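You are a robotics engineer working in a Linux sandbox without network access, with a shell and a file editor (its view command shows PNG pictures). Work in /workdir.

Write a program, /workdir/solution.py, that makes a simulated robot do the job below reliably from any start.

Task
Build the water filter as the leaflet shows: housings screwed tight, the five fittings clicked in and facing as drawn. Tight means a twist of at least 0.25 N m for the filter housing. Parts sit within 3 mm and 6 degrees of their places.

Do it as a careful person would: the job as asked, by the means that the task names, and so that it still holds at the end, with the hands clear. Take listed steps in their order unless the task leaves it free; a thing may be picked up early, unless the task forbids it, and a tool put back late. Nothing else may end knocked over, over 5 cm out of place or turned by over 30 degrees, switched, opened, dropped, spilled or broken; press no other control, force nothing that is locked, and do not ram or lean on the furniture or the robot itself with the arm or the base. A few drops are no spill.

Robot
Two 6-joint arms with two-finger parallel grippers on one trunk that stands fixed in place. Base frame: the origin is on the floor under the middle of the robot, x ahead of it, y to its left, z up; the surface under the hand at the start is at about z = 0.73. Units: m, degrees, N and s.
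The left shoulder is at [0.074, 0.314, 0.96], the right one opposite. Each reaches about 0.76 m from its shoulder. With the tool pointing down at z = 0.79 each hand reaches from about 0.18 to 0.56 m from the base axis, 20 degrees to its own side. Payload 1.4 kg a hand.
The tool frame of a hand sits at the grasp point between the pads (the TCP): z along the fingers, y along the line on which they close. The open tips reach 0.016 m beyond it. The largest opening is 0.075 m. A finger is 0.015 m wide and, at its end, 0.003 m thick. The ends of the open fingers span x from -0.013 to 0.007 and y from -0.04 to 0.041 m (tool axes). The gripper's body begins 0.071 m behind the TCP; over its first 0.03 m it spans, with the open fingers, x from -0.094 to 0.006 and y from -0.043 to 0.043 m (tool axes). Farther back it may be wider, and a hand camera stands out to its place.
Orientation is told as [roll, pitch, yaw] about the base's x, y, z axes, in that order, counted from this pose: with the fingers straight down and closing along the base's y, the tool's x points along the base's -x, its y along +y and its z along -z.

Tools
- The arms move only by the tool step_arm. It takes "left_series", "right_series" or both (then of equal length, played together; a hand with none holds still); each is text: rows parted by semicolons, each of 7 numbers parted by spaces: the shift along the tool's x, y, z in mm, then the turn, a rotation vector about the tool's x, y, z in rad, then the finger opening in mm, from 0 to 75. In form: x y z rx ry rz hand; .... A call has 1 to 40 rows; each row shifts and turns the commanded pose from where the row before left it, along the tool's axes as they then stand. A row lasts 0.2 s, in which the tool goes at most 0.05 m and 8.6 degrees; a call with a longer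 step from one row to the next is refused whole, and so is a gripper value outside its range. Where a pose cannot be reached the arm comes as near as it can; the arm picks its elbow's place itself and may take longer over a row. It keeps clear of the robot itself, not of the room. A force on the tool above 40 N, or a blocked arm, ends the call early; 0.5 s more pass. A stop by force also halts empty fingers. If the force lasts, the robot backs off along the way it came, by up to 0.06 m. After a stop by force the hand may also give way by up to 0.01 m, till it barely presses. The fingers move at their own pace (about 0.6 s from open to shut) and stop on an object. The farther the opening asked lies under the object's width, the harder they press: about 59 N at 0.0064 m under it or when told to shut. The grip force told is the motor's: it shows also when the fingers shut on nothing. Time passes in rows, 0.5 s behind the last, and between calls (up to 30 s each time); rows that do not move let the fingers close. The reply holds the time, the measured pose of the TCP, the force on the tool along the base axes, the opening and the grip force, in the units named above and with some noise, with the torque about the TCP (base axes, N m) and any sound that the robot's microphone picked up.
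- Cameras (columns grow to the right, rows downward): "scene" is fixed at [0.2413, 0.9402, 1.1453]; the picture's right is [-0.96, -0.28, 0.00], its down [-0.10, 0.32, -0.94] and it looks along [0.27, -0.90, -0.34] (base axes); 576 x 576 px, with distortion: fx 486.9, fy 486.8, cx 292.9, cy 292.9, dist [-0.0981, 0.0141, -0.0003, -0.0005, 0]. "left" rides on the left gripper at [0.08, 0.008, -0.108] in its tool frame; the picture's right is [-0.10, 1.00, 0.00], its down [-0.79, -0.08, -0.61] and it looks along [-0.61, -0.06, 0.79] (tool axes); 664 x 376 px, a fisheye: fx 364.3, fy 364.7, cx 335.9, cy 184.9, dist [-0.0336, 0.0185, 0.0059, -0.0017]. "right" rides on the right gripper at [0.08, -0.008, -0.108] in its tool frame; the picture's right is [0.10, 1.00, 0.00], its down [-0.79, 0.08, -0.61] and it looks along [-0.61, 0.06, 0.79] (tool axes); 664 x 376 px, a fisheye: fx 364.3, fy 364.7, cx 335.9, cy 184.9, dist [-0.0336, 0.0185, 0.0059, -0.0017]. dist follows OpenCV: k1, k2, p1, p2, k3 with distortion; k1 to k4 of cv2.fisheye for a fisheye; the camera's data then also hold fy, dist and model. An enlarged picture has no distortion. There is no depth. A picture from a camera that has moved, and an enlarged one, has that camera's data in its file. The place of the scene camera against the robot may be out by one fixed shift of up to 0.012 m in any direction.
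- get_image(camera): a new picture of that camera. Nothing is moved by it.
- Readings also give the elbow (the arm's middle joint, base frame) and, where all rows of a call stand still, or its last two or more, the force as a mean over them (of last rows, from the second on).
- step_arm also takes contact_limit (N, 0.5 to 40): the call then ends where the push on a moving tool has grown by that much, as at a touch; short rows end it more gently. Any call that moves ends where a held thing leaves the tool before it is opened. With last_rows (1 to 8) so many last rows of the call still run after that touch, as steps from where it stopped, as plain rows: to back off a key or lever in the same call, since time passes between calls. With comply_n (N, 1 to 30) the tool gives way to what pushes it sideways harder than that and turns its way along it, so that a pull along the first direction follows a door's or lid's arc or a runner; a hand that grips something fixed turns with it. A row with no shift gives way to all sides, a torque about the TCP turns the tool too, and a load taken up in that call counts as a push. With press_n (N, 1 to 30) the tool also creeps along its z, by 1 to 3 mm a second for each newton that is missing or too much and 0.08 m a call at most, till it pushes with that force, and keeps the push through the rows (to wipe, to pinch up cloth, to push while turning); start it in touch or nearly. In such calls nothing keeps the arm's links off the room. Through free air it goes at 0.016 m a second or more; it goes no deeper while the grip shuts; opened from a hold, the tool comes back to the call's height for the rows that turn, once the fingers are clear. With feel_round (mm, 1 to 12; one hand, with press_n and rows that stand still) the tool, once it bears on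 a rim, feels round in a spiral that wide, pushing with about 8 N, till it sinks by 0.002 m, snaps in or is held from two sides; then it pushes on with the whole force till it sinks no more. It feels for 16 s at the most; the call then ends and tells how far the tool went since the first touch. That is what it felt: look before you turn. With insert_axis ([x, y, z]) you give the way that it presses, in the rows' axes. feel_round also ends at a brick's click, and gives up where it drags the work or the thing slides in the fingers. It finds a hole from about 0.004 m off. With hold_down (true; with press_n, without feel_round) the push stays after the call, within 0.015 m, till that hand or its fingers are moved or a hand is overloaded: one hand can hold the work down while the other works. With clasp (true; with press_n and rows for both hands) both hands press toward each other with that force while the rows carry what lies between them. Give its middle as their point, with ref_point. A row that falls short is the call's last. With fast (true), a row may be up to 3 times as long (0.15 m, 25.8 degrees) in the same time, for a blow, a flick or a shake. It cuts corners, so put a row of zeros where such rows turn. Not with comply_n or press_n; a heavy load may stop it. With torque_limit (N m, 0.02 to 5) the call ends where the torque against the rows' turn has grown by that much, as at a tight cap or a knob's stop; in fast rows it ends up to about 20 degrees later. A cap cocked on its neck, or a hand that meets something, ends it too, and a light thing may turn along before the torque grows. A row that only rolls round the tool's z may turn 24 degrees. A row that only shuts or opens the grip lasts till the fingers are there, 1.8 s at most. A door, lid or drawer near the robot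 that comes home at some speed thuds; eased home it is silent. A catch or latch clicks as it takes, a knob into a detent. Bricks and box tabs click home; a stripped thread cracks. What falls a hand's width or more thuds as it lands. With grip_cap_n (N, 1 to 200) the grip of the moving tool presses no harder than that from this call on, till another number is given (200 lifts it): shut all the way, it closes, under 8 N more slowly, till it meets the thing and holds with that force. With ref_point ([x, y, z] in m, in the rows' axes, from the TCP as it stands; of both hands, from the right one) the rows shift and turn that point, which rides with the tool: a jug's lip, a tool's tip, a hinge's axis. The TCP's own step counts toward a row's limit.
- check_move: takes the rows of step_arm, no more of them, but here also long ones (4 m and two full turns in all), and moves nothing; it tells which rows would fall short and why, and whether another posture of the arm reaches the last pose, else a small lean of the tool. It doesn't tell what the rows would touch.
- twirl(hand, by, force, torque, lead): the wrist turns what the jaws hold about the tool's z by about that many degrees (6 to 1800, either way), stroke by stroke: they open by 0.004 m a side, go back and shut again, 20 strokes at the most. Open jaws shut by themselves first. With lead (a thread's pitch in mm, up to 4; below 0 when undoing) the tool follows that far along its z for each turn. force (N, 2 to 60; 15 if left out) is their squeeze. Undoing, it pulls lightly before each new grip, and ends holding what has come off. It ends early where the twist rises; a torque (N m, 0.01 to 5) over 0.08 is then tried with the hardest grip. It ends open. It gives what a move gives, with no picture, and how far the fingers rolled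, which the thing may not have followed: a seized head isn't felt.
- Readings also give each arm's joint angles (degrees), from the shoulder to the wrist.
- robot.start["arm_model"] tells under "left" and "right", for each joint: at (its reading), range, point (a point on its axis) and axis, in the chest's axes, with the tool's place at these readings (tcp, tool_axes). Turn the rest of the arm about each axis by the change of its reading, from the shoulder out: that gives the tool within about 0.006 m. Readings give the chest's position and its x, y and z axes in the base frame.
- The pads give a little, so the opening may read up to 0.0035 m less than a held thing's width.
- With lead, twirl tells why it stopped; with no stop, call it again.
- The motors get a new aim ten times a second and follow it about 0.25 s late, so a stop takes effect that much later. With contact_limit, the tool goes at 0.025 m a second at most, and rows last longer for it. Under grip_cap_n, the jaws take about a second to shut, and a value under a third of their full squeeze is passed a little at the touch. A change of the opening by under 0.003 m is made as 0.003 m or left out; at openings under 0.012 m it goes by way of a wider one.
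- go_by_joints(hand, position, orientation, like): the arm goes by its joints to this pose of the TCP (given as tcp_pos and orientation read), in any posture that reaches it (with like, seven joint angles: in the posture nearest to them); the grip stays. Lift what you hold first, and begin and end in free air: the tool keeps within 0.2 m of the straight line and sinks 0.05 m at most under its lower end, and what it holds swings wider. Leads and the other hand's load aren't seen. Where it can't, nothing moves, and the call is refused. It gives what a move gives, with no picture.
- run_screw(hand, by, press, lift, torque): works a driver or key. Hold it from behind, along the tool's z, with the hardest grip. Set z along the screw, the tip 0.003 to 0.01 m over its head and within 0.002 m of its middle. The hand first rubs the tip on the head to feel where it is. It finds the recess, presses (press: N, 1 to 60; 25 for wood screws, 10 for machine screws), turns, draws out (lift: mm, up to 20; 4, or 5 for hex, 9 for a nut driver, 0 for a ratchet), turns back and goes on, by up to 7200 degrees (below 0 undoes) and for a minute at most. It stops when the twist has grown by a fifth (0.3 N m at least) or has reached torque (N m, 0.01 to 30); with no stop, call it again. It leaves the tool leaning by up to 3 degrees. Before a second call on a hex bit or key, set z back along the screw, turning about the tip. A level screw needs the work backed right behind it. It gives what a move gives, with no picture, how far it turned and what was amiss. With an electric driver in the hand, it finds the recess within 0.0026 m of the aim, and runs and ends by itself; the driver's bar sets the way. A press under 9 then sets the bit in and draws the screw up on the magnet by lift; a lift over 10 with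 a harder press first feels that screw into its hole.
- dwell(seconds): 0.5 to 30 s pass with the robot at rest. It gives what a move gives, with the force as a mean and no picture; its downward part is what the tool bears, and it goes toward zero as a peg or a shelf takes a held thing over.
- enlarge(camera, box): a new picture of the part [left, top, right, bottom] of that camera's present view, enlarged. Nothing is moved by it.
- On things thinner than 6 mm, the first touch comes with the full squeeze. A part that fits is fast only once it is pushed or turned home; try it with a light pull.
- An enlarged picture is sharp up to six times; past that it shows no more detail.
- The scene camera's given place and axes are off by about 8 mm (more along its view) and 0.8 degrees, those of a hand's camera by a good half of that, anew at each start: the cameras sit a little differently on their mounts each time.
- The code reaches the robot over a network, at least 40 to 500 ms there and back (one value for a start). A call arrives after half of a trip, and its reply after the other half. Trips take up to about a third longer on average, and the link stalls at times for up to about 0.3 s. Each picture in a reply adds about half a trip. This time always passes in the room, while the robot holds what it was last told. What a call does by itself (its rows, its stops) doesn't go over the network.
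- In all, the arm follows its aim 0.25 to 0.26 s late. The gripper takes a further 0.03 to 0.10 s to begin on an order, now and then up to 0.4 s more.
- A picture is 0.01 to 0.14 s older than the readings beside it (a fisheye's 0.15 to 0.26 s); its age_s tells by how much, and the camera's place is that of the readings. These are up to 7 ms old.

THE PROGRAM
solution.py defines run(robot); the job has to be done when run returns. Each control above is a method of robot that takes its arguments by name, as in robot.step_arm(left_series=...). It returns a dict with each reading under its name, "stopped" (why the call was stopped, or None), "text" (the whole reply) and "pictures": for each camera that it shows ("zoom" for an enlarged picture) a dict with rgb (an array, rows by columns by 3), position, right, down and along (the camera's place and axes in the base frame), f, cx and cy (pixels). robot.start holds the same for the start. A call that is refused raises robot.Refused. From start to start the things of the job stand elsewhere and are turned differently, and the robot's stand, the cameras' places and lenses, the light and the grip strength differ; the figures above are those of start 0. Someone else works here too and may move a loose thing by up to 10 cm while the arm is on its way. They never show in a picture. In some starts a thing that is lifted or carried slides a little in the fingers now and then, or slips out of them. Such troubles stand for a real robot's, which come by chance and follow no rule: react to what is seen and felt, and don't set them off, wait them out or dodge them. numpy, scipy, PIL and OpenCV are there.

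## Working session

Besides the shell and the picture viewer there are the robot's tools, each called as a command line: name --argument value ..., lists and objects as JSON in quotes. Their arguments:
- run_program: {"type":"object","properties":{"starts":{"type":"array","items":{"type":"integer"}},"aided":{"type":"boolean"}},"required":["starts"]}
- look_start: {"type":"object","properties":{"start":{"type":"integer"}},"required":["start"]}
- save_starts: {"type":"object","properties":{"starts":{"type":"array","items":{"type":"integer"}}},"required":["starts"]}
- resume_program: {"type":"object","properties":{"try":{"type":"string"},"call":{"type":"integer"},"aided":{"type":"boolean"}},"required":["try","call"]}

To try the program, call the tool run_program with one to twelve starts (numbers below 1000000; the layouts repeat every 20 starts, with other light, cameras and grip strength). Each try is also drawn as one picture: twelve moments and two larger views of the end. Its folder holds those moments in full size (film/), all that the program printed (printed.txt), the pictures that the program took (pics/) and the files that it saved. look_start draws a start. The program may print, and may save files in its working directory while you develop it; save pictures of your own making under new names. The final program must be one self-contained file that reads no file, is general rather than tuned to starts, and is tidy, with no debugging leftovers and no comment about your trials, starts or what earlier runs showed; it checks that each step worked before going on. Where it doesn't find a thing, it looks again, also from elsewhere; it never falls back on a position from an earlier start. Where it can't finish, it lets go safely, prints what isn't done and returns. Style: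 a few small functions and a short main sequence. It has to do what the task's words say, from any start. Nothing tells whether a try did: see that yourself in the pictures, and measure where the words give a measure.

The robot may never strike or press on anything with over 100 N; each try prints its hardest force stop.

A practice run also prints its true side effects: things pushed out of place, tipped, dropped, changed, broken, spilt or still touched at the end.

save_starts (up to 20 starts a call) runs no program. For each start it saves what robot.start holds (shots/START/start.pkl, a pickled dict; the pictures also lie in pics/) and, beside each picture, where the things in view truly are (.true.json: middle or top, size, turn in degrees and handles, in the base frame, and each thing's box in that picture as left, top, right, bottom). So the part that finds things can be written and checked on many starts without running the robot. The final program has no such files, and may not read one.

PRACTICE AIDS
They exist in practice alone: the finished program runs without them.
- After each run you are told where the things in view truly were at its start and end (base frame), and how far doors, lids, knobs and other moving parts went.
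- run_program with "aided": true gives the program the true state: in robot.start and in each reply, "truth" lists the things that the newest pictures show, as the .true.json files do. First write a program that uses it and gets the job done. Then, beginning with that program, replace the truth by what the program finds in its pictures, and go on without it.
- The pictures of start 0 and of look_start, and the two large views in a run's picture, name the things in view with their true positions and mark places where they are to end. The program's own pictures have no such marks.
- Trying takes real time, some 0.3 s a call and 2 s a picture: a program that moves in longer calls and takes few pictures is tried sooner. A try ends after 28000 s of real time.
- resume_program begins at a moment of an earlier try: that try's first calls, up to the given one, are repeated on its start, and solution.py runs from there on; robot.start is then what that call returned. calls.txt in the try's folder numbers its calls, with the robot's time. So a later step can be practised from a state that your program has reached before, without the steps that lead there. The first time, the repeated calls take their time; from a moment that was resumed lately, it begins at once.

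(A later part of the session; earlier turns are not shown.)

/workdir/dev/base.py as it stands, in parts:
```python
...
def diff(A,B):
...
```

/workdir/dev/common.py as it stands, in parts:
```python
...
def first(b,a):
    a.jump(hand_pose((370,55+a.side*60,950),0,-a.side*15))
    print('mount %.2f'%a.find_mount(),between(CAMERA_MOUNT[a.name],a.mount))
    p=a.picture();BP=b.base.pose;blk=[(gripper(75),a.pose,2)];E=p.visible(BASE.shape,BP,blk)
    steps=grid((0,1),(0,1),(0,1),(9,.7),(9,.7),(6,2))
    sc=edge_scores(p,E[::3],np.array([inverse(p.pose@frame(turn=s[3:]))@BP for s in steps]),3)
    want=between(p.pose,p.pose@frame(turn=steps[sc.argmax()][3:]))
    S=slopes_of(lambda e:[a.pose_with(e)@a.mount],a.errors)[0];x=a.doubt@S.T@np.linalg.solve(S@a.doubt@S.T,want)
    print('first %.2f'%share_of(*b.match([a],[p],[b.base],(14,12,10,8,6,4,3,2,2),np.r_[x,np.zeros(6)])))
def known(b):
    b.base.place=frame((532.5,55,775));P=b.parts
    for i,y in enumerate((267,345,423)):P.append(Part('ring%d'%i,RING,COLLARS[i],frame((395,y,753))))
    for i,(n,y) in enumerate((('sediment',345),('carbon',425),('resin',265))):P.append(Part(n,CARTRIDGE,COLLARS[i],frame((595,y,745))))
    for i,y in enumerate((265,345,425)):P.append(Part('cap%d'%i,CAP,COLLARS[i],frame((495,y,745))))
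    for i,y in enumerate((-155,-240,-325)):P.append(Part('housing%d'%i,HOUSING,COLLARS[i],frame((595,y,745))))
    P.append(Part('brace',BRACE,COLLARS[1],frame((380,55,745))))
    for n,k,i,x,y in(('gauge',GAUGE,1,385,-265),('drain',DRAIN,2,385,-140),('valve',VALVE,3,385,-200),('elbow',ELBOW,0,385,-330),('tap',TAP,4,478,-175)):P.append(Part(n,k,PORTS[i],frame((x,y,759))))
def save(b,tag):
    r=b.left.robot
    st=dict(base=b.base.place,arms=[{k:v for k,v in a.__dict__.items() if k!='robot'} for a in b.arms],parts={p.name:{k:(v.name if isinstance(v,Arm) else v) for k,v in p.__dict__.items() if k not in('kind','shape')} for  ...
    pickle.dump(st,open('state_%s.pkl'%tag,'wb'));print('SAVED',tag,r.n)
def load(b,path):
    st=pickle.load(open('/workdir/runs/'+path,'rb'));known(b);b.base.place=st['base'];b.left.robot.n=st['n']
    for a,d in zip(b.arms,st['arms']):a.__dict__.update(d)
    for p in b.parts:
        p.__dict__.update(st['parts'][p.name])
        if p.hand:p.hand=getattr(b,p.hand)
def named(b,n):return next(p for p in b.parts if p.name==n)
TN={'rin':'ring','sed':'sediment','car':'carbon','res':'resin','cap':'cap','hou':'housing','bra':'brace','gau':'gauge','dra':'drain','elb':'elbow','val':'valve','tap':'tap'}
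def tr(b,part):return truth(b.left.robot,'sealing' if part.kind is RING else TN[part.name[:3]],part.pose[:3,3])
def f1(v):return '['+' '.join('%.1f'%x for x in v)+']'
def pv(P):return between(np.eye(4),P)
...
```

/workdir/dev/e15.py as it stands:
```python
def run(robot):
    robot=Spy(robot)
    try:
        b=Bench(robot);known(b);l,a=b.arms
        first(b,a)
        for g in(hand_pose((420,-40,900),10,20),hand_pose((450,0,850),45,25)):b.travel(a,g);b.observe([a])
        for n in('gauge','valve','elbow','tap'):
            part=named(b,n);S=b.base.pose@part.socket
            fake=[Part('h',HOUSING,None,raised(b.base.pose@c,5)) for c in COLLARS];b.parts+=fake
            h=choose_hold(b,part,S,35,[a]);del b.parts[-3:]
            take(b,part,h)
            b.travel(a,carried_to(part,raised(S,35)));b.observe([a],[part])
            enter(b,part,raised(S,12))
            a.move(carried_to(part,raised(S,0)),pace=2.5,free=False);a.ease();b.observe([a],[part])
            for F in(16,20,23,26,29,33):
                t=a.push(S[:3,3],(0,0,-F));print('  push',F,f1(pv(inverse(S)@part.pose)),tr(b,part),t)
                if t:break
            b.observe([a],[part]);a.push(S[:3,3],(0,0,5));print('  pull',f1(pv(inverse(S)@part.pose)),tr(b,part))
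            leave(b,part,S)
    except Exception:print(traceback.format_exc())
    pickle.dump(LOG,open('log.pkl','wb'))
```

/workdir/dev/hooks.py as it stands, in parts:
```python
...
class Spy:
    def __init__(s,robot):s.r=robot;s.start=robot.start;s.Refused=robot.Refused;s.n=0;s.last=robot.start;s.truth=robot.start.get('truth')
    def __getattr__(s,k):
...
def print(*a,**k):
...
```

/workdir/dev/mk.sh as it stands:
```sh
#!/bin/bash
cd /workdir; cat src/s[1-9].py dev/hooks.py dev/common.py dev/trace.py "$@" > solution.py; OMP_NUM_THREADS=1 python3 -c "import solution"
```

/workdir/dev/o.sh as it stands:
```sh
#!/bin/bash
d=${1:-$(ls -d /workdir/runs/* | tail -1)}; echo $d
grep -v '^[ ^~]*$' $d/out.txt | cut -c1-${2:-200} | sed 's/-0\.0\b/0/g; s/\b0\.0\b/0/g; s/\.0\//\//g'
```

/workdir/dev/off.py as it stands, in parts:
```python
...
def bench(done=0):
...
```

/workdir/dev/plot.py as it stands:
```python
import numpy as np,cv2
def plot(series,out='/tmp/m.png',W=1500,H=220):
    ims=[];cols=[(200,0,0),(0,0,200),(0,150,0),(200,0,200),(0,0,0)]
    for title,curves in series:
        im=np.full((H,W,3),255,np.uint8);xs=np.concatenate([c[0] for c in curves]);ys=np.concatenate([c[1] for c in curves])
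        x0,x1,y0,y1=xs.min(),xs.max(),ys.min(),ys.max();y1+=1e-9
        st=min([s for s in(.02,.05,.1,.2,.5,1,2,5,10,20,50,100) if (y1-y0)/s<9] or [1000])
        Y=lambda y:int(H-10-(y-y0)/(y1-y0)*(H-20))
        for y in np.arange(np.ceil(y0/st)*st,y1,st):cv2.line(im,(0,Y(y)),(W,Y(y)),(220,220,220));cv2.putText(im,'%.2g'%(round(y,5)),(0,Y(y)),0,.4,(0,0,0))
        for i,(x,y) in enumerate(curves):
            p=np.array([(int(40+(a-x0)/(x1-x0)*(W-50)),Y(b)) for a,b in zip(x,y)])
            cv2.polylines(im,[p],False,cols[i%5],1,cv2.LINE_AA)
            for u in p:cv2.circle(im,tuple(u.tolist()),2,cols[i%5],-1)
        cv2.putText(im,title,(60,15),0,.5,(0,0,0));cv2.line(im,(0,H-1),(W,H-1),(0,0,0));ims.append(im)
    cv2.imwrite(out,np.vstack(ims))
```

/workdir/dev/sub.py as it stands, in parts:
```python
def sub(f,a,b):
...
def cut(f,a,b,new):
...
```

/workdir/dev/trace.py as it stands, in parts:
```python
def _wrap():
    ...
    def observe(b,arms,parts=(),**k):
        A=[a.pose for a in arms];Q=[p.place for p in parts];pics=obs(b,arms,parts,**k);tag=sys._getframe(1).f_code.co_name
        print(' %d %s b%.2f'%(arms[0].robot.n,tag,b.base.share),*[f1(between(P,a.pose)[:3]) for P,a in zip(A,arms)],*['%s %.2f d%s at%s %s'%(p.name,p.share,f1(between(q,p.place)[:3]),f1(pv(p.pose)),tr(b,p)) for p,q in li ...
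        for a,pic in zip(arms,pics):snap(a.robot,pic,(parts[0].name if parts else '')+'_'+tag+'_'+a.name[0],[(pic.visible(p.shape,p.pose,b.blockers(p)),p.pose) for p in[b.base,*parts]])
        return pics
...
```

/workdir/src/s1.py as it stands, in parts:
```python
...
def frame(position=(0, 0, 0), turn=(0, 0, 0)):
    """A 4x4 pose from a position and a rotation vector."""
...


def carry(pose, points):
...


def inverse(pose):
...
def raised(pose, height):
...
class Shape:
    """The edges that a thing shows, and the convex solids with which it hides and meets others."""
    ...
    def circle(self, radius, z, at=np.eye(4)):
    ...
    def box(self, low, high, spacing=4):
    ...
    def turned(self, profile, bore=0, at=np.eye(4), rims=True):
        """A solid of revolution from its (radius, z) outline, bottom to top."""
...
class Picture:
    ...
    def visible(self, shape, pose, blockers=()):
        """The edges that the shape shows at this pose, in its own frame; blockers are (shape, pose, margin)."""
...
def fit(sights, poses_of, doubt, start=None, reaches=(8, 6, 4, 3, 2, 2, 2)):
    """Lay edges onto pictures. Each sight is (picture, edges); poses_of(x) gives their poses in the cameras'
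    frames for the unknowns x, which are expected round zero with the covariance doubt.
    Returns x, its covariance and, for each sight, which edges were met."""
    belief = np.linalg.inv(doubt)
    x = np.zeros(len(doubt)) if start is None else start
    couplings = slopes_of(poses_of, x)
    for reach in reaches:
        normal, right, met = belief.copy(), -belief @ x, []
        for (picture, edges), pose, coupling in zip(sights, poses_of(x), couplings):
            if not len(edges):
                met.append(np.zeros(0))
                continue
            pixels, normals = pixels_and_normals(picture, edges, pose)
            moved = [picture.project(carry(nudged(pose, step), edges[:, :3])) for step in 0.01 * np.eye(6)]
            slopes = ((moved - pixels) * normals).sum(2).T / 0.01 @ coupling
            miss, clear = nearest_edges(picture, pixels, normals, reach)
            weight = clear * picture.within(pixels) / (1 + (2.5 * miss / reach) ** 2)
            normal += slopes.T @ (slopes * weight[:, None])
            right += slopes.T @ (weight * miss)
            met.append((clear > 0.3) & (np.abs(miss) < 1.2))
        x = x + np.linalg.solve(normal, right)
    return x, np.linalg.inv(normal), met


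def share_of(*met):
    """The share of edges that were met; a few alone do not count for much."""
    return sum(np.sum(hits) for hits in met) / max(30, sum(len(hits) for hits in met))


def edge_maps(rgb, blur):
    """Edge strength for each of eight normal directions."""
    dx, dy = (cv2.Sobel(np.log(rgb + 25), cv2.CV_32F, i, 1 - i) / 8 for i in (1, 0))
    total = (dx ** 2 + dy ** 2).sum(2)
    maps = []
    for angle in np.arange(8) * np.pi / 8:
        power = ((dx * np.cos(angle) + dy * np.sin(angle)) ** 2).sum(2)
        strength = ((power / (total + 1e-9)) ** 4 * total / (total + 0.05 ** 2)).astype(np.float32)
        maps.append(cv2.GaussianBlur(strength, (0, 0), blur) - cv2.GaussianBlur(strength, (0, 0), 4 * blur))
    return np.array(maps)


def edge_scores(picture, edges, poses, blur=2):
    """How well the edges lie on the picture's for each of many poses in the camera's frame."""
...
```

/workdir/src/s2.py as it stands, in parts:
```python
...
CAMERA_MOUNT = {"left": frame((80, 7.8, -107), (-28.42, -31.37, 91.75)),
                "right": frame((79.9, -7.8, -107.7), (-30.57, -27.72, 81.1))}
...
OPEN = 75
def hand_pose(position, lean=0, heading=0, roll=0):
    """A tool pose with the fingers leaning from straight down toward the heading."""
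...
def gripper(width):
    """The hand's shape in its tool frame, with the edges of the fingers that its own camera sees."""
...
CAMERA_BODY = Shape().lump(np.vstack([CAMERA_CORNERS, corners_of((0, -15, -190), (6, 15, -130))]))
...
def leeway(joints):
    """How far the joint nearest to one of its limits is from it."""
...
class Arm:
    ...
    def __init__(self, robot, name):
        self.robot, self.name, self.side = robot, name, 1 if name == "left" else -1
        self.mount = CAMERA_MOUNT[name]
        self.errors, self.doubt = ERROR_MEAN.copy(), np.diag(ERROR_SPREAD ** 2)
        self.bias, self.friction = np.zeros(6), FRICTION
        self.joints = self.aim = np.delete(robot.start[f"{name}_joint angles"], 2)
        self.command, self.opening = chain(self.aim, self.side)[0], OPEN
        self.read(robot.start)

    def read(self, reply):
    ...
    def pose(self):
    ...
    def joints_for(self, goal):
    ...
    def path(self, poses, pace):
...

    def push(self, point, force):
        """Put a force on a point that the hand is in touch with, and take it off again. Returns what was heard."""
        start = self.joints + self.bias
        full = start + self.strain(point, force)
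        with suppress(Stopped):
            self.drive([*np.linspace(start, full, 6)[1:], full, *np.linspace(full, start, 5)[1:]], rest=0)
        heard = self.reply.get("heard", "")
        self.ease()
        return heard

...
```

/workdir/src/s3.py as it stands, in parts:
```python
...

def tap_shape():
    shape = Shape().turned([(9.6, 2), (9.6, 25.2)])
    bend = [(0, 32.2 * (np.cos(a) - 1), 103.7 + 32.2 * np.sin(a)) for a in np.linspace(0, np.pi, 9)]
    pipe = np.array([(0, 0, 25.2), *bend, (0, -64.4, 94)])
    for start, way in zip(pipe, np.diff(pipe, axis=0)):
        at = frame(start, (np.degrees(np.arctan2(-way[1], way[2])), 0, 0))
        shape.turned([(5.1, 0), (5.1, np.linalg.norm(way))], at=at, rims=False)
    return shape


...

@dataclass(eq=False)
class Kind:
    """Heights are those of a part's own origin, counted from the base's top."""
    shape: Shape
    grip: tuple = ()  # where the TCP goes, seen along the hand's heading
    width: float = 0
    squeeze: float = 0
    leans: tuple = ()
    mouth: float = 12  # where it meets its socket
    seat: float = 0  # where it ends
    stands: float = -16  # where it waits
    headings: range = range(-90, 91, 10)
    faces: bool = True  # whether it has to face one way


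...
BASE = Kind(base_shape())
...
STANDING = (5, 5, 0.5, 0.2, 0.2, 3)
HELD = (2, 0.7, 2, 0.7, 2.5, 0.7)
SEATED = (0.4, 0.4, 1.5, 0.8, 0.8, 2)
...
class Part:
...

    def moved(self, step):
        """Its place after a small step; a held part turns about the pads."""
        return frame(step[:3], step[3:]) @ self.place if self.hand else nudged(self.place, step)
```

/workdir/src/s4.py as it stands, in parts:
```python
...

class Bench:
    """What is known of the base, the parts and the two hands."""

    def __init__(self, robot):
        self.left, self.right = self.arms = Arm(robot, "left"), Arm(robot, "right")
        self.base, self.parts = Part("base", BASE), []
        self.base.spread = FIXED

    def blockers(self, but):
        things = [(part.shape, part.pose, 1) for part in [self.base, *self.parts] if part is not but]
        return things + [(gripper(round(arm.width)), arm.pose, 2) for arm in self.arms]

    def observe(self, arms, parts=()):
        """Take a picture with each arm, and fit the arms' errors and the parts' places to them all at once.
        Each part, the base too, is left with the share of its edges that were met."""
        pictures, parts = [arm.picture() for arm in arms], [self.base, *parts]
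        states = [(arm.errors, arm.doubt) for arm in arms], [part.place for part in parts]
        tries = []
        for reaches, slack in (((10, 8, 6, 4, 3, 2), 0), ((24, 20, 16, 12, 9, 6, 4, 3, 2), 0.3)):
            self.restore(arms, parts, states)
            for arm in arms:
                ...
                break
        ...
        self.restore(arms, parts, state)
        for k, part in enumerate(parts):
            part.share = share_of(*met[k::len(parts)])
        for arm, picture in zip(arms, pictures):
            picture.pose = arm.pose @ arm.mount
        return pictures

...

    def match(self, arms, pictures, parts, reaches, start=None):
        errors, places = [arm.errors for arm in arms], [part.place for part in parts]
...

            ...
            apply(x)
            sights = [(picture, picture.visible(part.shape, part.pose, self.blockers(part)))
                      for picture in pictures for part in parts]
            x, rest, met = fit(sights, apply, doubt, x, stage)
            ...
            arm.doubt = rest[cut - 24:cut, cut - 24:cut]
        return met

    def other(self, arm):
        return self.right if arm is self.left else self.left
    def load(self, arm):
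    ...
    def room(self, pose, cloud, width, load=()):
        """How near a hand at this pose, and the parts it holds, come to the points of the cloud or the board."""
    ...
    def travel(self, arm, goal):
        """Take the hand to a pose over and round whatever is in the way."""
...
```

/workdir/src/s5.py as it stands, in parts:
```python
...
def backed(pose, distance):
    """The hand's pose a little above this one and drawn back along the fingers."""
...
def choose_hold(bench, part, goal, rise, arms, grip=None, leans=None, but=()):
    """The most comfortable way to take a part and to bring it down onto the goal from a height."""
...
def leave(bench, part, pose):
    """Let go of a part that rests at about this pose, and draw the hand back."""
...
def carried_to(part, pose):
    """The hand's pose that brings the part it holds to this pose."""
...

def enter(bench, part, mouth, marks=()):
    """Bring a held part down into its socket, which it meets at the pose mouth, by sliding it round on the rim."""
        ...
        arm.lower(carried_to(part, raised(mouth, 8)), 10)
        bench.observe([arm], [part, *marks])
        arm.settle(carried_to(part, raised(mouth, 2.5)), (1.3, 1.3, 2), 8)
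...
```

run_program --starts '[1,4]' --aided true

```text
start 1: the program ran to its end; ended at 360 s after 158 calls; force stops 0; side effects: wf elbow is still touched; picture: runs/031_start1/film.png
truly, at the start (base frame, m): sealing ring middle [0.395, 0.267, 0.755], turned -90.0 degrees; sediment cartridge middle [0.595, 0.345, 0.796], turned -90.0 degrees; centring cap middle [0.495, 0.265, 0.752], turned -90.0 degrees; sealing ring middle [0.395, 0.345, 0.755], turned -90.0 degrees; carbon cartridge middle [0.595, 0.425, 0.796], turned -90.0 degrees; centring cap middle [0.495, 0.345, 0.752], turned -90.0 degrees; sealing ring middle [0.395, 0.423, 0.755], turned -90.0 degrees; resin cartridge middle [0.595, 0.265, 0.796], turned -90.0 degrees; centring cap middle [0.495, 0.425, 0.752], turned -90.0 degrees; top brace middle [0.38, 0.055, 0.751], turned -90.0 degrees; filter housing middle [0.595, -0.155, 0.811], turned -90.0 degrees; filter housing middle [0.595, -0.24, 0.811], turned -90.0 degrees; filter housing middle [0.595, -0.325, 0.811], turned -90.0 degrees; inlet elbow middle [0.385, -0.32, 0.77], turned -90.0 degrees; pressure gauge middle [0.385, -0.265, 0.766], turned -90.0 degrees; drain stopper middle [0.385, -0.14, 0.763], turned -90.0 degrees
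truly, at the end (base frame, m): sealing ring middle [0.395, 0.267, 0.755], turned -90.0 degrees; sediment cartridge middle [0.595, 0.345, 0.796], turned -90.0 degrees; centring cap middle [0.495, 0.265, 0.752], turned -90.0 degrees; sealing ring middle [0.395, 0.345, 0.755], turned -90.0 degrees; carbon cartridge middle [0.595, 0.425, 0.796], turned -90.0 degrees; centring cap middle [0.495, 0.345, 0.752], turned -90.0 degrees; sealing ring middle [0.395, 0.423, 0.755], turned -90.0 degrees; resin cartridge middle [0.595, 0.265, 0.796], turned -90.0 degrees; centring cap middle [0.495, 0.425, 0.752], turned -90.0 degrees; top brace middle [0.38, 0.055, 0.751], turned -90.0 degrees; filter housing middle [0.595, -0.155, 0.811], turned -90.0 degrees; filter housing middle [0.595, -0.24, 0.811], turned -90.0 degrees; filter housing middle [0.595, -0.325, 0.811], turned -90.0 degrees; inlet elbow middle [0.493, 0.192, 0.805], turned -102.0 degrees; pressure gauge middle [0.487, 0.115, 0.78], turned -90.0 degrees; drain stopper middle [0.385, -0.14, 0.763], turned -90.0 degrees

start 4: the program ran to its end; ended at 220 s after 109 calls; force stops 0; side effects: wf valve is still touched; picture: runs/031_start4/film.png
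truly, at the start (base frame, m): sealing ring middle [0.395, 0.267, 0.755], turned -90.0 degrees; sediment cartridge middle [0.595, 0.345, 0.796], turned -90.0 degrees; centring cap middle [0.495, 0.265, 0.752], turned -90.0 degrees; sealing ring middle [0.395, 0.345, 0.755], turned -90.0 degrees; carbon cartridge middle [0.595, 0.425, 0.796], turned -90.0 degrees; centring cap middle [0.495, 0.345, 0.752], turned -90.0 degrees; sealing ring middle [0.395, 0.423, 0.755], turned -90.0 degrees; resin cartridge middle [0.595, 0.265, 0.796], turned -90.0 degrees; centring cap middle [0.495, 0.425, 0.752], turned -90.0 degrees; top brace middle [0.38, 0.055, 0.751], turned -90.0 degrees; filter housing middle [0.595, -0.155, 0.811], turned -90.0 degrees; filter housing middle [0.595, -0.24, 0.811], turned -90.0 degrees; filter housing middle [0.595, -0.325, 0.811], turned -90.0 degrees; inlet elbow middle [0.385, -0.32, 0.77], turned -90.0 degrees; pressure gauge middle [0.385, -0.265, 0.766], turned -90.0 degrees; drain stopper middle [0.385, -0.14, 0.763], turned -90.0 degrees
truly, at the end (base frame, m): sealing ring middle [0.395, 0.267, 0.755], turned -90.0 degrees; sediment cartridge middle [0.595, 0.345, 0.796], turned -90.0 degrees; centring cap middle [0.495, 0.265, 0.752], turned -90.0 degrees; sealing ring middle [0.395, 0.345, 0.755], turned -90.0 degrees; carbon cartridge middle [0.595, 0.425, 0.796], turned -90.0 degrees; centring cap middle [0.495, 0.345, 0.752], turned -90.0 degrees; sealing ring middle [0.395, 0.423, 0.755], turned -90.0 degrees; resin cartridge middle [0.595, 0.265, 0.796], turned -90.0 degrees; centring cap middle [0.495, 0.425, 0.752], turned -90.0 degrees; top brace middle [0.38, 0.055, 0.751], turned -90.0 degrees; filter housing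 middle [0.595, -0.155, 0.811], turned -90.0 degrees; filter housing middle [0.595, -0.24, 0.811], turned -90.0 degrees; filter housing middle [0.595, -0.325, 0.811], turned -90.0 degrees; inlet elbow middle [0.385, -0.32, 0.77], turned -90.0 degrees; pressure gauge middle [0.487, 0.115, 0.78], turned -90.0 degrees; drain stopper middle [0.385, -0.14, 0.763], turned -90.0 degrees
```

```bash
cd /workdir; for d in runs/031*; do dev/o.sh $d 150; done
```

```text
runs/031_start1
mount 0.96 [-2.51  1.01 -0.16 -0.08  0.06  0.07]
first 0.83
 6 run b0.90 [-1.3 -0.3 -0.2] w74.9
 8 run b0.87 [0.5 0.9 1.1] w74.9
HOLD gauge right lean 40 head 60 spin 0 mark -8.9
 10 take b0.63 [1.9 -0.3 0.3] gauge 0.73 d[0.4 0.9 0.2] at[385.4 -264.1 759.2 0 0 0] T385,-265,766/-90/0 w57.0
 18 take b0.68 [0.8 -1.8 0.2] gauge 0.59 d[-1.0 -0.3 -1.1] at[386.0 -264.3 800.3 1.9 -1.8 0.1] T385,-265,806/-90/1 w36.7
 20 run b0.86 [2.1 -3.6 -1.3] gauge 0.89 d[0.1 -0.1 1.3] at[482.6 111.5 808.9 -2.7 1.5 -0.1] T483,113,816/-90/3 w36.7
 22 enter b0.84 [-0.8 0.9 -0.7] gauge 0.89 d[-0.2 0.1 0.3] at[485.7 115.6 796.6 0.1 -0.2 0.2] T486,116,804/-90/0 w36.7
    rub 25 [-1.0 -0.2 0.2 -0.1 -0.3 -0.2]
    rub 26 [-1.0 0 -6.6 -0.2 -0.4 0]
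    ~ 28 run off [-1.1 0.3 3.8 0.1 -0.3 0] F [-2.1, -0.5, 1.9]
 30 run b0.84 [1.4 -1.5 -0.4] gauge 0.87 d[0 0.1 -0.1] at[486.6 114.5 778.4 0 -0.2 -0.1] T487,115,786/-90/1 w36.7
  push 16 [0.9 -1.0 -1.1 -0.1 -0.1 -0.5] T487,115,781/-90/1 
  # 33  snap
  push 20 [0.4 -0.7 -2.9 0 0 -0.7] T487,115,780/-90/0 snap
 35 run b0.83 [-0.2 0.1 0.1] gauge 0.93 d[0.1 0.1 -0.2] at[487.1 114.2 772.3 0.3 -0.1 -0.7] T487,115,780/-90/0 w36.7
  pull [-0.1 -0.8 -2.3 0.2 -0.2 -0.8] T487,115,780/-90/0
 41 leave b0.89 [0.2 -0.3 0.2] gauge 0.54 d[-0.1 -0.3 -2.3] at[486.9 114.7 772.7 0.4 -0.3 0] T487,115,780/-90/0 w50.8
HOLD valve right lean 35 head -0 spin 0 mark -2.0
 43 take b0.88 [0 2.2 0.9] valve 0.93 d[-0.5 0.2 0.1] at[384.5 -199.8 759.1 0 0 0.2] None w56.7
 50 take b0.87 [0.7 -0.7 0] valve 0.87 d[-1.6 0.1 -0.9] at[387.4 -198.6 800.8 0.8 -2.9 0] None w37.4
 52 run b0.92 [-0.2 0.3 -0.4] valve 0.88 d[-0.9 0.3 1.0] at[485.1 -5.5 812.6 0.3 -2.3 -0.1] None w37.4
 54 enter b0.92 [1.1 -1.9 -0.2] valve 0.83 d[-0.4 0.1 0.4] at[486.1 -6.2 794.4 0 -1.0 -0.1] None w37.4
    rub 56 [0.3 0.1 1.9 0.2 -0.3 0]
    rub 57 [-0.2 0 1.8 0.3 -0.7 0.3]
    rub 58 [0 1.0 1.8 0.1 -0.1 0.1]
 62 enter b0.91 [0.4 0.7 -0.3] valve 0.90 d[0.3 0 -0.4] at[486.0 -4.2 795.4 0.3 0.9 0.2] None w37.4
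    rub 65 [1.3 -0.3 1.1 0.3 -0.5 -0.2]
    rub 66 [1.9 -0.2 -3.8 0 -0.7 0]
    ~ 68 run off [1.7 0.5 3.2 0.1 -0.4 0.1] F [-0.7, -0.3, 3.0]
 70 run b0.91 [-0.7 -0.3 -0.7] valve 0.85 d[-0.4 -0.1 0.5] at[489.0 -5.0 777.2 -0.1 -1.3 0.2] None w37.1
  push 16 [1.1 0.5 0.8 -0.2 -1.3 0.2] None 
  push 20 [1.8 -0.5 0 -0.3 -1.8 0] None 
  push 23 [2.1 -1.0 -0.6 -0.6 -1.9 -0.1] None 
  push 26 [2.5 -1.3 -0.6 -0.6 -2.3 -0.2] None 
  # 79  snap
  push 29 [0.7 0.3 -2.5 -0.3 -2.1 -1.5] None snap
 82 run b0.91 [0 0.1 0.2] valve 0.92 d[0.5 -0.4 -0.7] at[487.0 -4.9 773.1 -0.8 -1.5 -1.4] None w37.4
  pull [0.5 -0.4 -1.9 -0.4 -1.4 -1.9] None
 88 leave b0.92 [-0.6 1.4 0.2] valve 0.92 d[-0.4 0 -1.7] at[486.6 -5.0 773.3 -0.2 0 0.9] None w51.4
HOLD elbow right lean 45 head 70 spin 0 mark -27.6
 90 take b0.66 [-1.4 0.9 0.1] elbow 0.70 d[3.0 3.7 -0.2] at[388.0 -326.3 758.8 -0.1 0 2.7] T385,-320,770/-90/0 w39.2
 98 take b0.74 [-1.1 1.0 -0.8] elbow 0.60 d[-3.1 0.1 0.2] at[391.5 -324.6 797.0 -2.5 1.0 3.0] T391,-321,809/-100/0 w18.5
 100 run b0.90 [3.0 -2.1 1.2] elbow 0.67 d[2.4 -0.4 -7.2] at[485.3 169.0 822.2 0.6 -1.1 -0.5] T488,180,832/-103/3 w18.5
 102 enter b0.88 [2.0 -1.3 1.0] elbow 0.77 d[1.7 -0.1 -2.0] at[482.2 176.4 798.5 0 0.1 -0.5] T486,190,808/-103/2 w18.5
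    rub 104 [-0.5 -0.6 4.6 0.1 -0.2 -0.1]
    rub 105 [-0.4 -0.3 4.6 0.3 -0.5 -0.1]
    rub 106 [1.4 2.3 4.9 0.4 0 -0.1]
 110 enter b0.85 [-1.8 1.4 -0.1] elbow 0.77 d[0.7 0.2 -0.8] at[485.5 175.4 795.0 0 0.1 -0.1] T489,190,805/-103/2 w18.5
    rub 116 [-0.9 -0.1 3.6 0 -0.1 -0.1]
    rub 117 [-0.6 0.8 3.9 0.1 -0.2 0.2]
    rub 118 [1.4 3.8 3.6 0.6 -0.3 0.3]
 123 enter b0.88 [2.6 -1.9 0.8] elbow 0.77 d[0 -0.1 0] at[489.6 175.0 793.7 0 0.1 -0.4] T493,190,803/-103/2 w18.5
    rub 125 [-0.3 -0.3 4.1 0.1 0.1 -0.1]
    rub 126 [1.1 1.6 4.1 0.6 -0.6 0.4]
    rub 127 [1.0 1.8 4.3 0.3 0 0.2]
 132 enter b0.89 [0.8 -0.8 -0.2] elbow 0.73 d[0 0 -0.1] at[486.7 177.0 796.2 0 -0.2 0.1] T490,192,806/-102/2 w18.5
    rub 137 [0.1 0.3 3.5 0 0 -0.1]
    rub 138 [1.9 1.5 3.5 0.8 -0.4 0.1]
    rub 139 [2.1 2.7 3.7 0.6 -0.1 0]
 143 enter b0.87 [2.3 -1.9 0.8] elbow 0.70 d[0 0 0.1] at[488.5 177.4 796.1 0.1 -0.3 0] T492,192,806/-102/2 w18.5
    rub 145 [-0.2 0 4.0 0.3 -0.1 -0.1]
    rub 146 [0.4 1.3 3.8 0.6 -0.4 0.1]
    rub 147 [2.7 2.4 4.2 0.6 -0.2 0.3]
 151 enter b0.86 [-2.0 1.8 -0.4] elbow 0.73 d[0.3 0.2 -0.3] at[486.6 177.0 793.7 -0.2 0.3 -0.1] T490,192,803/-102/2 w18.5
    rub 153 [0.5 -1.1 3.4 0.2 -0.1 -0.1]
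    rub 154 [1.5 0.9 3.5 0.4 -0.7 0.2]
    rub 155 [1.7 2.1 3.7 0.5 -0.3 0.3]
Traceback (most recent call last):
  File "solution.py", line 1006, in run
    enter(b,part,raised(S,12))
  File "solution.py", line 895, in enter
    raise Trouble(f"the {part.name} does not go in")
<run_path>.Trouble: the elbow does not go in
runs/031_start4
mount 1.00 [-1.8   4.11  4.67 -0.13 -0.07 -0.06]
first 0.86
 6 run b0.94 [0.3 -1.0 0.5] w74.9
 8 run b0.91 [-0.2 0.6 0.6] w74.9
HOLD gauge right lean 40 head 60 spin 0 mark -9.4
 10 take b0.80 [-0.6 1.0 -0.3] gauge 0.63 d[0.2 1.0 -0.3] at[385.2 -264.0 758.7 -0.2 0.1 -0.1] T385,-265,766/-90/0 w56.9
 19 take b0.77 [0.3 -0.6 0] gauge 0.89 d[-0.2 0.1 -1.1] at[385.1 -265.4 798.7 -0.3 -0.6 -0.1] T386,-265,805/-90/1 w36.7
 21 run b0.87 [2.0 -2.7 -1.0] gauge 0.93 d[0.1 -0.2 0] at[484.7 109.5 810.5 -0.6 0.1 -0.4] T486,111,817/-90/1 w36.7
 23 enter b0.84 [1.5 -1.5 0.3] gauge 0.96 d[0.1 -0.1 -0.1] at[484.3 115.2 797.4 -0.1 -0.2 0] T485,117,804/-89/1 w36.7
    rub 27 [-0.9 -2.6 -7.4 -0.5 -0.1 -0.3]
    ~ 30 run off [-0.6 -1.6 1.3 -0.2 0 -0.2] F [-5.0, -3.7, 0.6]
 32 run b0.90 [0.2 -0.1 -0.2] gauge 0.94 d[-0.1 0 0.1] at[485.9 113.3 776.4 -0.4 0 -0.2] T487,115,784/-89/0 w36.7
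  push 16 [0.1 -2.4 -0.4 -0.2 0 -0.4] T487,115,781/-89/0 
  # 35  snap
  push 20 [-0.6 -1.7 -1.9 -0.1 0.2 -0.7] T487,115,780/-90/0 snap
 37 run b0.82 [-0.1 0.1 -0.1] gauge 0.91 d[-0.3 -0.1 0.4] at[486.6 113.7 772.9 -0.3 0.1 -0.7] T487,115,780/-90/0 w36.7
  pull [-0.6 -0.9 -2.1 -0.2 0.4 -0.9] T487,115,780/-90/0
 43 leave b0.89 [0.3 -0.6 -0.1] gauge 0.79 d[-0.2 -0.2 -2.0] at[486.8 114.8 773.0 0.1 0 0] T487,115,780/-90/0 w50.7
HOLD valve right lean 35 head -0 spin 0 mark -2.0
 45 take b0.91 [0.3 0.8 0.1] valve 0.93 d[0 0 0.2] at[385.0 -200.0 759.2 0 0 0.4] None w56.7
 52 take b0.88 [0.2 1.1 -0.2] valve 0.63 d[1.8 0.2 -3.2] at[382.8 -199.0 799.7 0.2 1.9 0.4] None w37.2
 54 run b0.92 [1.5 -1.8 -0.6] valve 0.66 d[1.0 -0.1 -1.2] at[483.3 -7.4 812.6 -0.6 1.8 -0.2] None w37.2
 56 enter b0.91 [-1.5 1.9 -0.1] valve 0.59 d[-1.1 0.1 1.2] at[486.7 -4.3 796.5 0 0.2 0.3] None w37.2
    rub 62 [-0.1 -0.3 3.2 0.1 -0.2 0.1]
    rub 63 [-1.0 0 2.7 -0.2 -0.3 0.5]
    rub 64 [-0.9 0.3 2.8 -0.3 0.3 0.2]
 68 enter b0.90 [1.1 -1.1 0.2] valve 0.62 d[0.1 0.1 -0.1] at[487.7 -4.0 794.9 0 0.2 -0.1] None w37.2
    rub 71 [-0.5 -0.8 3.0 -0.1 -0.1 0.1]
    rub 72 [-0.7 -0.5 3.0 -0.1 -0.3 0.1]
    rub 73 [-1.2 0.7 2.9 -0.6 0.3 0.4]
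 77 enter b0.92 [-0.5 0.9 -0.2] valve 0.62 d[0 0 0.1] at[487.1 -4.0 795.2 0.1 0.2 0] None w37.2
    rub 79 [-0.8 -0.5 2.7 -0.1 -0.1 0.2]
    rub 80 [-1.7 0 2.5 -0.2 -0.3 0.6]
    rub 81 [-1.9 0.7 2.7 -0.4 0.1 0.5]
 85 enter b0.92 [-0.2 0.3 0] valve 0.69 d[0.5 0.2 -0.5] at[487.1 -5.0 796.4 0.1 0.2 0.1] None w37.2
    rub 87 [-0.3 0.4 3.2 -0.1 -0.2 0]
    rub 88 [-0.4 0.2 2.9 -0.2 -0.4 0.2]
    rub 89 [-0.5 0.2 3.3 -0.4 0.2 0.1]
 93 enter b0.92 [0.6 -0.5 -0.1] valve 0.65 d[0 -0.1 -0.1] at[486.3 -5.5 794.9 -0.4 -0.3 -0.3] None w37.2
    rub 95 [-0.3 0.9 3.0 0.1 -0.2 0.2]
    rub 96 [-0.6 0.8 2.8 0.1 -0.5 0.1]
    rub 97 [-0.3 1.6 3.0 -0.3 0.2 0.1]
 101 enter b0.91 [-0.4 1.0 -0.1] valve 0.68 d[0.8 0 -1.0] at[486.9 -3.8 797.2 0.1 -0.1 0.1] None w37.2
    rub 105 [0.4 0.2 3.4 -0.1 -0.4 0.1]
    rub 106 [-0.1 0.6 3.4 -0.2 -0.5 0.1]
    rub 107 [-1.0 2.2 3.5 -0.3 0 0.2]
Traceback (most recent call last):
  File "solution.py", line 1006, in run
    enter(b,part,raised(S,12))
  File "solution.py", line 895, in enter
    raise Trouble(f"the {part.name} does not go in")
<run_path>.Trouble: the valve does not go in
```

```bash
cd /workdir; cat > dev/crop.py <<'E'
import sys,cv2,numpy as np
# crop.py cols x0 y0 x1 y1 scale files
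c=int(sys.argv[1]);x0,y0,x1,y1=map(int,sys.argv[2:6]);s=float(sys.argv[6]);ims=[]
for f in sys.argv[7:]:
    im=cv2.resize(cv2.imread(f)[y0:y1,x0:x1],None,fx=s,fy=s,interpolation=cv2.INTER_AREA if s<1 else cv2.INTER_CUBIC);cv2.putText(im,f[5:8]+f[f.rindex('/'):][:26],(2,12),0,.4,(255,0,255),1);ims.append(im)
while len(ims)%c:ims.append(0*ims[0])
cv2.imwrite('/tmp/m.png',np.vstack([np.hstack(ims[i:i+c]) for i in range(0,len(ims),c)]))
E
python3 dev/crop.py 3 400 150 920 650 1 runs/031_start4/v0045* runs/031_start4/v0056* runs/031_start1/v0054* runs/031_start1/v0090* runs/031_start1/v0098* runs/031_start1/v0110*
```

```text
(no output)
```

View /tmp/m.png

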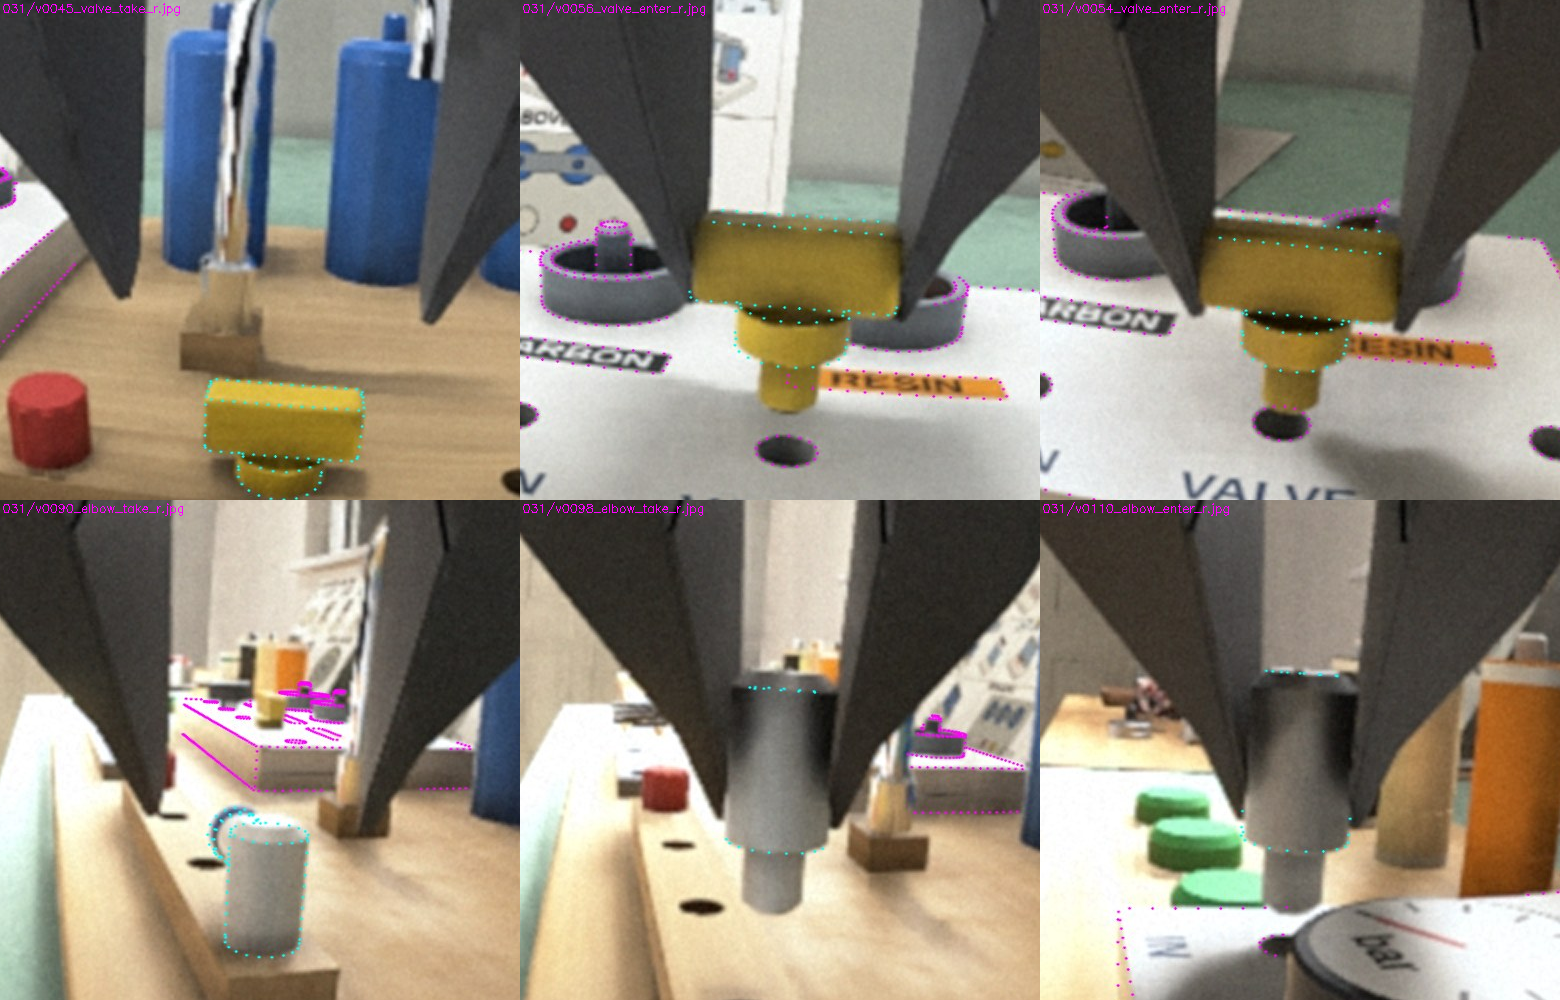

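```bash
cd /workdir; export OMP_NUM_THREADS=1
python3 - <<'E'
exec(open('/workdir/dev/sub.py').read())
f='src/s3.py'
cut(f,'def tap_shape','@dataclass','''def fitting(*profile):
    """A fitting's round body on its stem."""
    return Shape().turned([(5.6, -14), (5.6, 0)]).turned(profile)


def tap_shape():
    shape = fitting((9.6, 0), (9.6, 23.2))
    bend = [(0, 32.2 * (np.cos(a) - 1), 101.7 + 32.2 * np.sin(a)) for a in np.linspace(0, np.pi, 9)]
    pipe = np.array([(0, 0, 23.2), *bend, (0, -64.4, 92)])
    for start, way in zip(pipe, np.diff(pipe, axis=0)):
        at = frame(start, (np.degrees(np.arctan2(-way[1], way[2])), 0, 0))
        shape.turned([(5.1, 0), (5.1, np.linalg.norm(way))], at=at, rims=False)
    return shape


def elbow_shape():
    nozzle = [(7.2, 10), (7.2, 24.1), (7.8, 24.1), (7.8, 28.9)]
    return fitting((9.8, 0), (9.8, 30)).turned(nozzle, at=frame((0, 0, 21.6), (-90, 0, 0)))


''')
sub(f,'mouth: float = 12','mouth: float = 14');sub(f,'stands: float = -16','stands: float = -14')
cut(f,'GAUGE = ','BASE = ','''GAUGE = Kind(fitting((18.5, 9.1), (18.5, 24.7)).circle(16.9, 24.7), (-4, 0, 24), 37, 40, (35, 40, 45, 50))
DRAIN = Kind(fitting((10.92, 0.6), (10.92, 17.3), (9.6, 18.3)), (-8, 0, 19), 21.6, 40, (30, 35, 40, 45))
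VALVE = Kind(fitting((10.5, 0), (10.5, 8.5)).box((-5.1, -18.5, 9.2), (5.1, 18.5, 23.8), 2.5),
             (-5, 0, 24), 37, 40, (30, 35, 40, 45), headings=range(1))
TAP = Kind(tap_shape(), (-10, 0, 46), 10.2, 50, (45, 50, 55), headings=range(-30, 1, 10))
ELBOW = Kind(elbow_shape(), (-4, 9.5, 24), 38.7, 40, (45, 50, 55), headings=range(1))
''')
sub(f,'HELD = (2, 0.7, 2, 0.7, 2.5, 0.7)','HELD = (2.5, 0.7, 2.5, 1, 2.5, 1)')
sub(f,'''    def moved(self''','''    def edges_in(self, picture, blockers, pose=None):
        """The edges that it shows; a stem is hidden unless it is held."""
        edges = picture.visible(self.shape, self.pose if pose is None else pose, blockers)
        return edges if self.hand or self.kind is BASE else edges[edges[:, 2] > -0.1]

    def moved(self''')
sub('dev/common.py','frame((x,y,759))','frame((x,y,761))')
sub('dev/common.py',"        p.__dict__.update(st['parts'][p.name])","        if p.kind.mouth!=14 or path[:3]!='023':p.__dict__.update(st['parts'][p.name])")
f='src/s1.py'
sub(f,'    Returns x, its covariance and, for each sight, which edges were met."""','    Returns x, its covariance and, for each sight, how much of its edges was met and of how much."""')
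sub(f,'met.append(np.zeros(0))','met.append((0, 0))')
sub(f,'met.append((clear > 0.3) & (np.abs(miss) < 1.2))','''worth = 1 - 0.7 * np.abs(edges[:, 5])
            met.append((worth @ ((clear > 0.3) & (np.abs(miss) < 1.2)), worth.sum()))''')
sub(f,'return x, np.linalg.inv(normal), met','return x, np.linalg.inv(normal), np.array(met)')
cut(f,'def share_of','def edge_maps','''def share_of(met):
    """The share of edges that were met; a few alone do not count for much."""
    return met[:, 0].sum() / max(20, met[:, 1].sum())


''')
sub('src/s2.py','share_of(*met)','share_of(met)');sub('dev/common.py','share_of(*b.match','share_of(b.match')
sub('src/s2.py','''    def push(self, point, force):
        """Put a force on a point that the hand is in touch with, and take it off again. Returns what was heard."""
        start = self.joints + self.bias''','''    def push(self, pose, point, force):
        """From a pose in touch, put a force on a point and take it off again. Returns what was heard."""
        start = self.joints_for(pose) + self.bias''')
sub('src/s2.py','''        self.mount = CAMERA_MOUNT[name]
''','''        self.mount, self.lens = CAMERA_MOUNT[name], robot.start["pictures"][name]
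''')
f='src/s4.py'
cut(f,'    def blockers','    def match','''    def blockers(self, but, viewer):
        """All that may hide a part from an arm's camera."""
        things = [(part.shape, part.pose, 1) for part in [self.base, *self.parts] if part is not but]
        things += [(gripper(round(arm.width)), arm.pose, 2) for arm in self.arms]
        return things + [(CAMERA_BODY, self.other(viewer).pose, 2)]

    def snapshot(self):
        return [(thing, vars(thing).copy()) for thing in (*self.arms, self.base, *self.parts)]

    @staticmethod
    def restore(snapshot):
        for thing, values in snapshot:
            vars(thing).update(values)

    def observe(self, arms, parts=()):
        """Take a picture with each arm, and fit the arms' errors and the parts' places to them all at once.
        Each part, the base too, is left with the share of its edges that were met."""
        pictures, parts = [arm.picture() for arm in arms], [self.base, *parts]
        before, tries = self.snapshot(), []
        for suspect in ("nothing", "slide", "arms"):
            self.restore(before)
            if suspect == "slide" and not any([self.find_slide(arms, pictures, part) for part in parts if part.hand]):
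                continue
            for arm in arms * (suspect == "arms"):
                arm.doubt = arm.doubt + np.diag(np.r_[np.zeros(18), np.full(6, 0.3 ** 2)])
            met = self.match(arms, pictures, parts, WIDE if suspect == "arms" else NARROW)
            shares = [part.share for part in parts]
            tries.append((share_of(met) + sum(shares[1:2]) - 0.1 * len(tries), self.snapshot()))
            if all(hit > 0.65 * count for hit, count in met if count > 15):
                break
        self.restore(max(tries, key=lambda entry: entry[0])[1])
        for arm, picture in zip(arms, pictures):
            picture.pose = arm.pose @ arm.mount
        return pictures

    def find_slide(self, arms, pictures, part):
        """Put a held part at the height between the pads that suits the pictures best; tell if that is a new one."""
        poses, scores = [raised(part.pose, -drop) for drop in range(0, 46, 3)], 0
        for arm, picture in zip(arms, pictures):
            picture.pose, blockers = arm.pose @ arm.mount, self.blockers(part, arm)
            rims = [part.edges_in(picture, blockers, pose) for pose in poses]
            rims = [edges[np.abs(edges[:, 5]) < 0.5] for edges in rims]
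            scores += np.array([edge_scores(picture, edges, (inverse(picture.pose) @ pose)[None], 3)[0]
                                * min(len(edges), 30) ** 0.5 if len(edges) else 0 for edges, pose in zip(rims, poses)])
        part.place = inverse(part.hand.pose) @ poses[scores.argmax()]
        return scores.argmax() > 0

''')
sub(f,'''            sights = [(picture, picture.visible(part.shape, part.pose, self.blockers(part)))
                      for picture in pictures for part in parts]''','''            sights = [(picture, part.edges_in(picture, self.blockers(part, arm)))
                      for arm, picture in zip(arms, pictures) for part in parts]''')
sub(f,'''        return met

''','''        for k, part in enumerate(parts):
            part.share = share_of(met[k::len(parts)])
        return met

''')
sub(f,'class Bench:','NARROW, WIDE = (10, 8, 6, 4, 3, 2), (24, 20, 16, 12, 9, 6, 4, 3, 2)\n\n\nclass Bench:')
open('/workdir/src/s4.py','a').write('''

    def watch(self, part, pose, hands):
        """Take the free hand to where its camera has a good second view of a part that the other hand brings to
        a pose, clear of all the poses that this hand is to take, of which the first is the one to be watched."""
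        arm, target = self.other(part.hand), carry(pose, (0, 0, 10))
        cloud, picture, views = self.cloud([], hands), Picture(arm.lens, None), []
        first = target - carry(hands[0] @ part.hand.mount, (0, 0, 0))
        things = [(thing.shape, thing.pose, 1) for thing in self.parts if not thing.hand]
        things += [(gripper(round(part.hand.width)), hands[0], 2), (CAMERA_BODY, hands[0], 2)]
        for lean, heading, distance in itertools.product((0, 20, 40), range(-100, 101, 20), (210, 260, 310)):
            view = hand_pose((0, 0, 0), lean, heading)
            view = frame(target - carry(view @ arm.mount, (0, 0, distance))) @ view
            if leeway(arm.joints_for(view)) > 15 and self.room(view, cloud, OPEN) > 35:
                picture.pose, blockers = view @ arm.mount, things + [(gripper(OPEN), view, 2)]
                seen = len(picture.visible(part.shape, pose, blockers))
                base = len(picture.visible(BASE.shape, self.base.pose, blockers + [(part.shape, pose, 1)]))
                across = np.linalg.norm(np.cross(first, picture.pose[:3, 2]))
                views.append((seen * base ** 0.5 * across ** 2 / distance, view))
        if not views:
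            return []
        arm.opening = OPEN
        self.travel(arm, max(views, key=lambda entry: entry[0])[1])
        return [arm]
''')
f='src/s5.py'
sub(f,'def enter(bench, part, mouth, marks=()):','def enter(bench, part, mouth, eyes=(), marks=()):')
sub(f,'bench.observe([arm], [part, *marks])','bench.observe([arm, *eyes], [part, *marks])')
sub('dev/trace.py','[(pic.visible(p.shape,p.pose,b.blockers(p)),p.pose)','[(p.edges_in(pic,b.blockers(p,a)),p.pose)')
sub('dev/common.py',"if k!='robot'}","if k not in('robot','lens')}")
sub('dev/hooks.py',"s.start=robot.start;","s.start=dict(robot.start,pictures=robot.start.get('pictures') or pickle.load(open('/workdir/shots/7/start.pkl','rb'))['pictures']);")
cut('dev/e15.py',"            b.travel(a,carried_to","    except","""            at=lambda z:carried_to(part,raised(S,z))
            eyes=b.watch(part,raised(S,20),[at(20),at(40),at(0),backed(at(0),45)]);print('  eye',f1(pv(l.pose)))
            b.travel(a,at(37));b.observe([a,*eyes],[part])
            enter(b,part,raised(S,14),eyes)
            for F in(8,22,26,30,34):
                t=a.push(at(2),S[:3,3],(0,0,-F));print('  push',F,f1(pv(inverse(S)@part.pose)),tr(b,part),t)
                if t:break
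            b.observe([a,*eyes],[part])
            leave(b,part,S)
""")
sub('dev/e15.py',"        first(b,a)\n","        first(b,l);b.travel(l,hand_pose((420,200,900),10,-20));b.observe([l]);b.travel(l,hand_pose((350,380,950),10,-10));first(b,a)\n")
sub('dev/e15.py',"('gauge','valve','elbow','tap')","('valve','elbow','tap')")
sub('dev/common.py',"TN={","TN={'tap':'spout',");sub('dev/common.py',",'tap':'tap'}","}")
E
dev/mk.sh dev/e15.py; cat > /tmp/t.py <<'E'
exec(open('/workdir/dev/off.py').read())
b=bench(13)
for part in b.parts[13:]:
    S=b.base.pose@part.socket;t0=time.time();h=choose_hold(b,part,S,35,[b.right]);print(h.arm.joints_for(S@h.grasp),time.time()-t0);part.place=S
E
python3 /tmp/t.py
```

```text
HOLD gauge right lean 45 head 70 spin 0 mark -10.3
[ 39.8   56.09  72.13  10.1   68.81 -22.06] 1.0632858276367188
HOLD drain right lean 35 head 10 spin 0 mark -2.2
[ 43.61  53.01  74.13  22.05 108.1   28.82] 1.0507774353027344
HOLD valve right lean 35 head -0 spin 0 mark -2.7
[ 39.14  46.36  85.22  19.45 110.85  33.92] 0.06786775588989258
HOLD elbow right lean 45 head -0 spin 0 mark -inf
[ 55.36  84.39  13.75  51.67 125.09  46.01] 0.0236203670501709
HOLD tap right lean 45 head -0 spin 0 mark -1.5
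[ 35.2   32.6  109.51  -1.82 113.75  26.79] 0.15168452262878418
```

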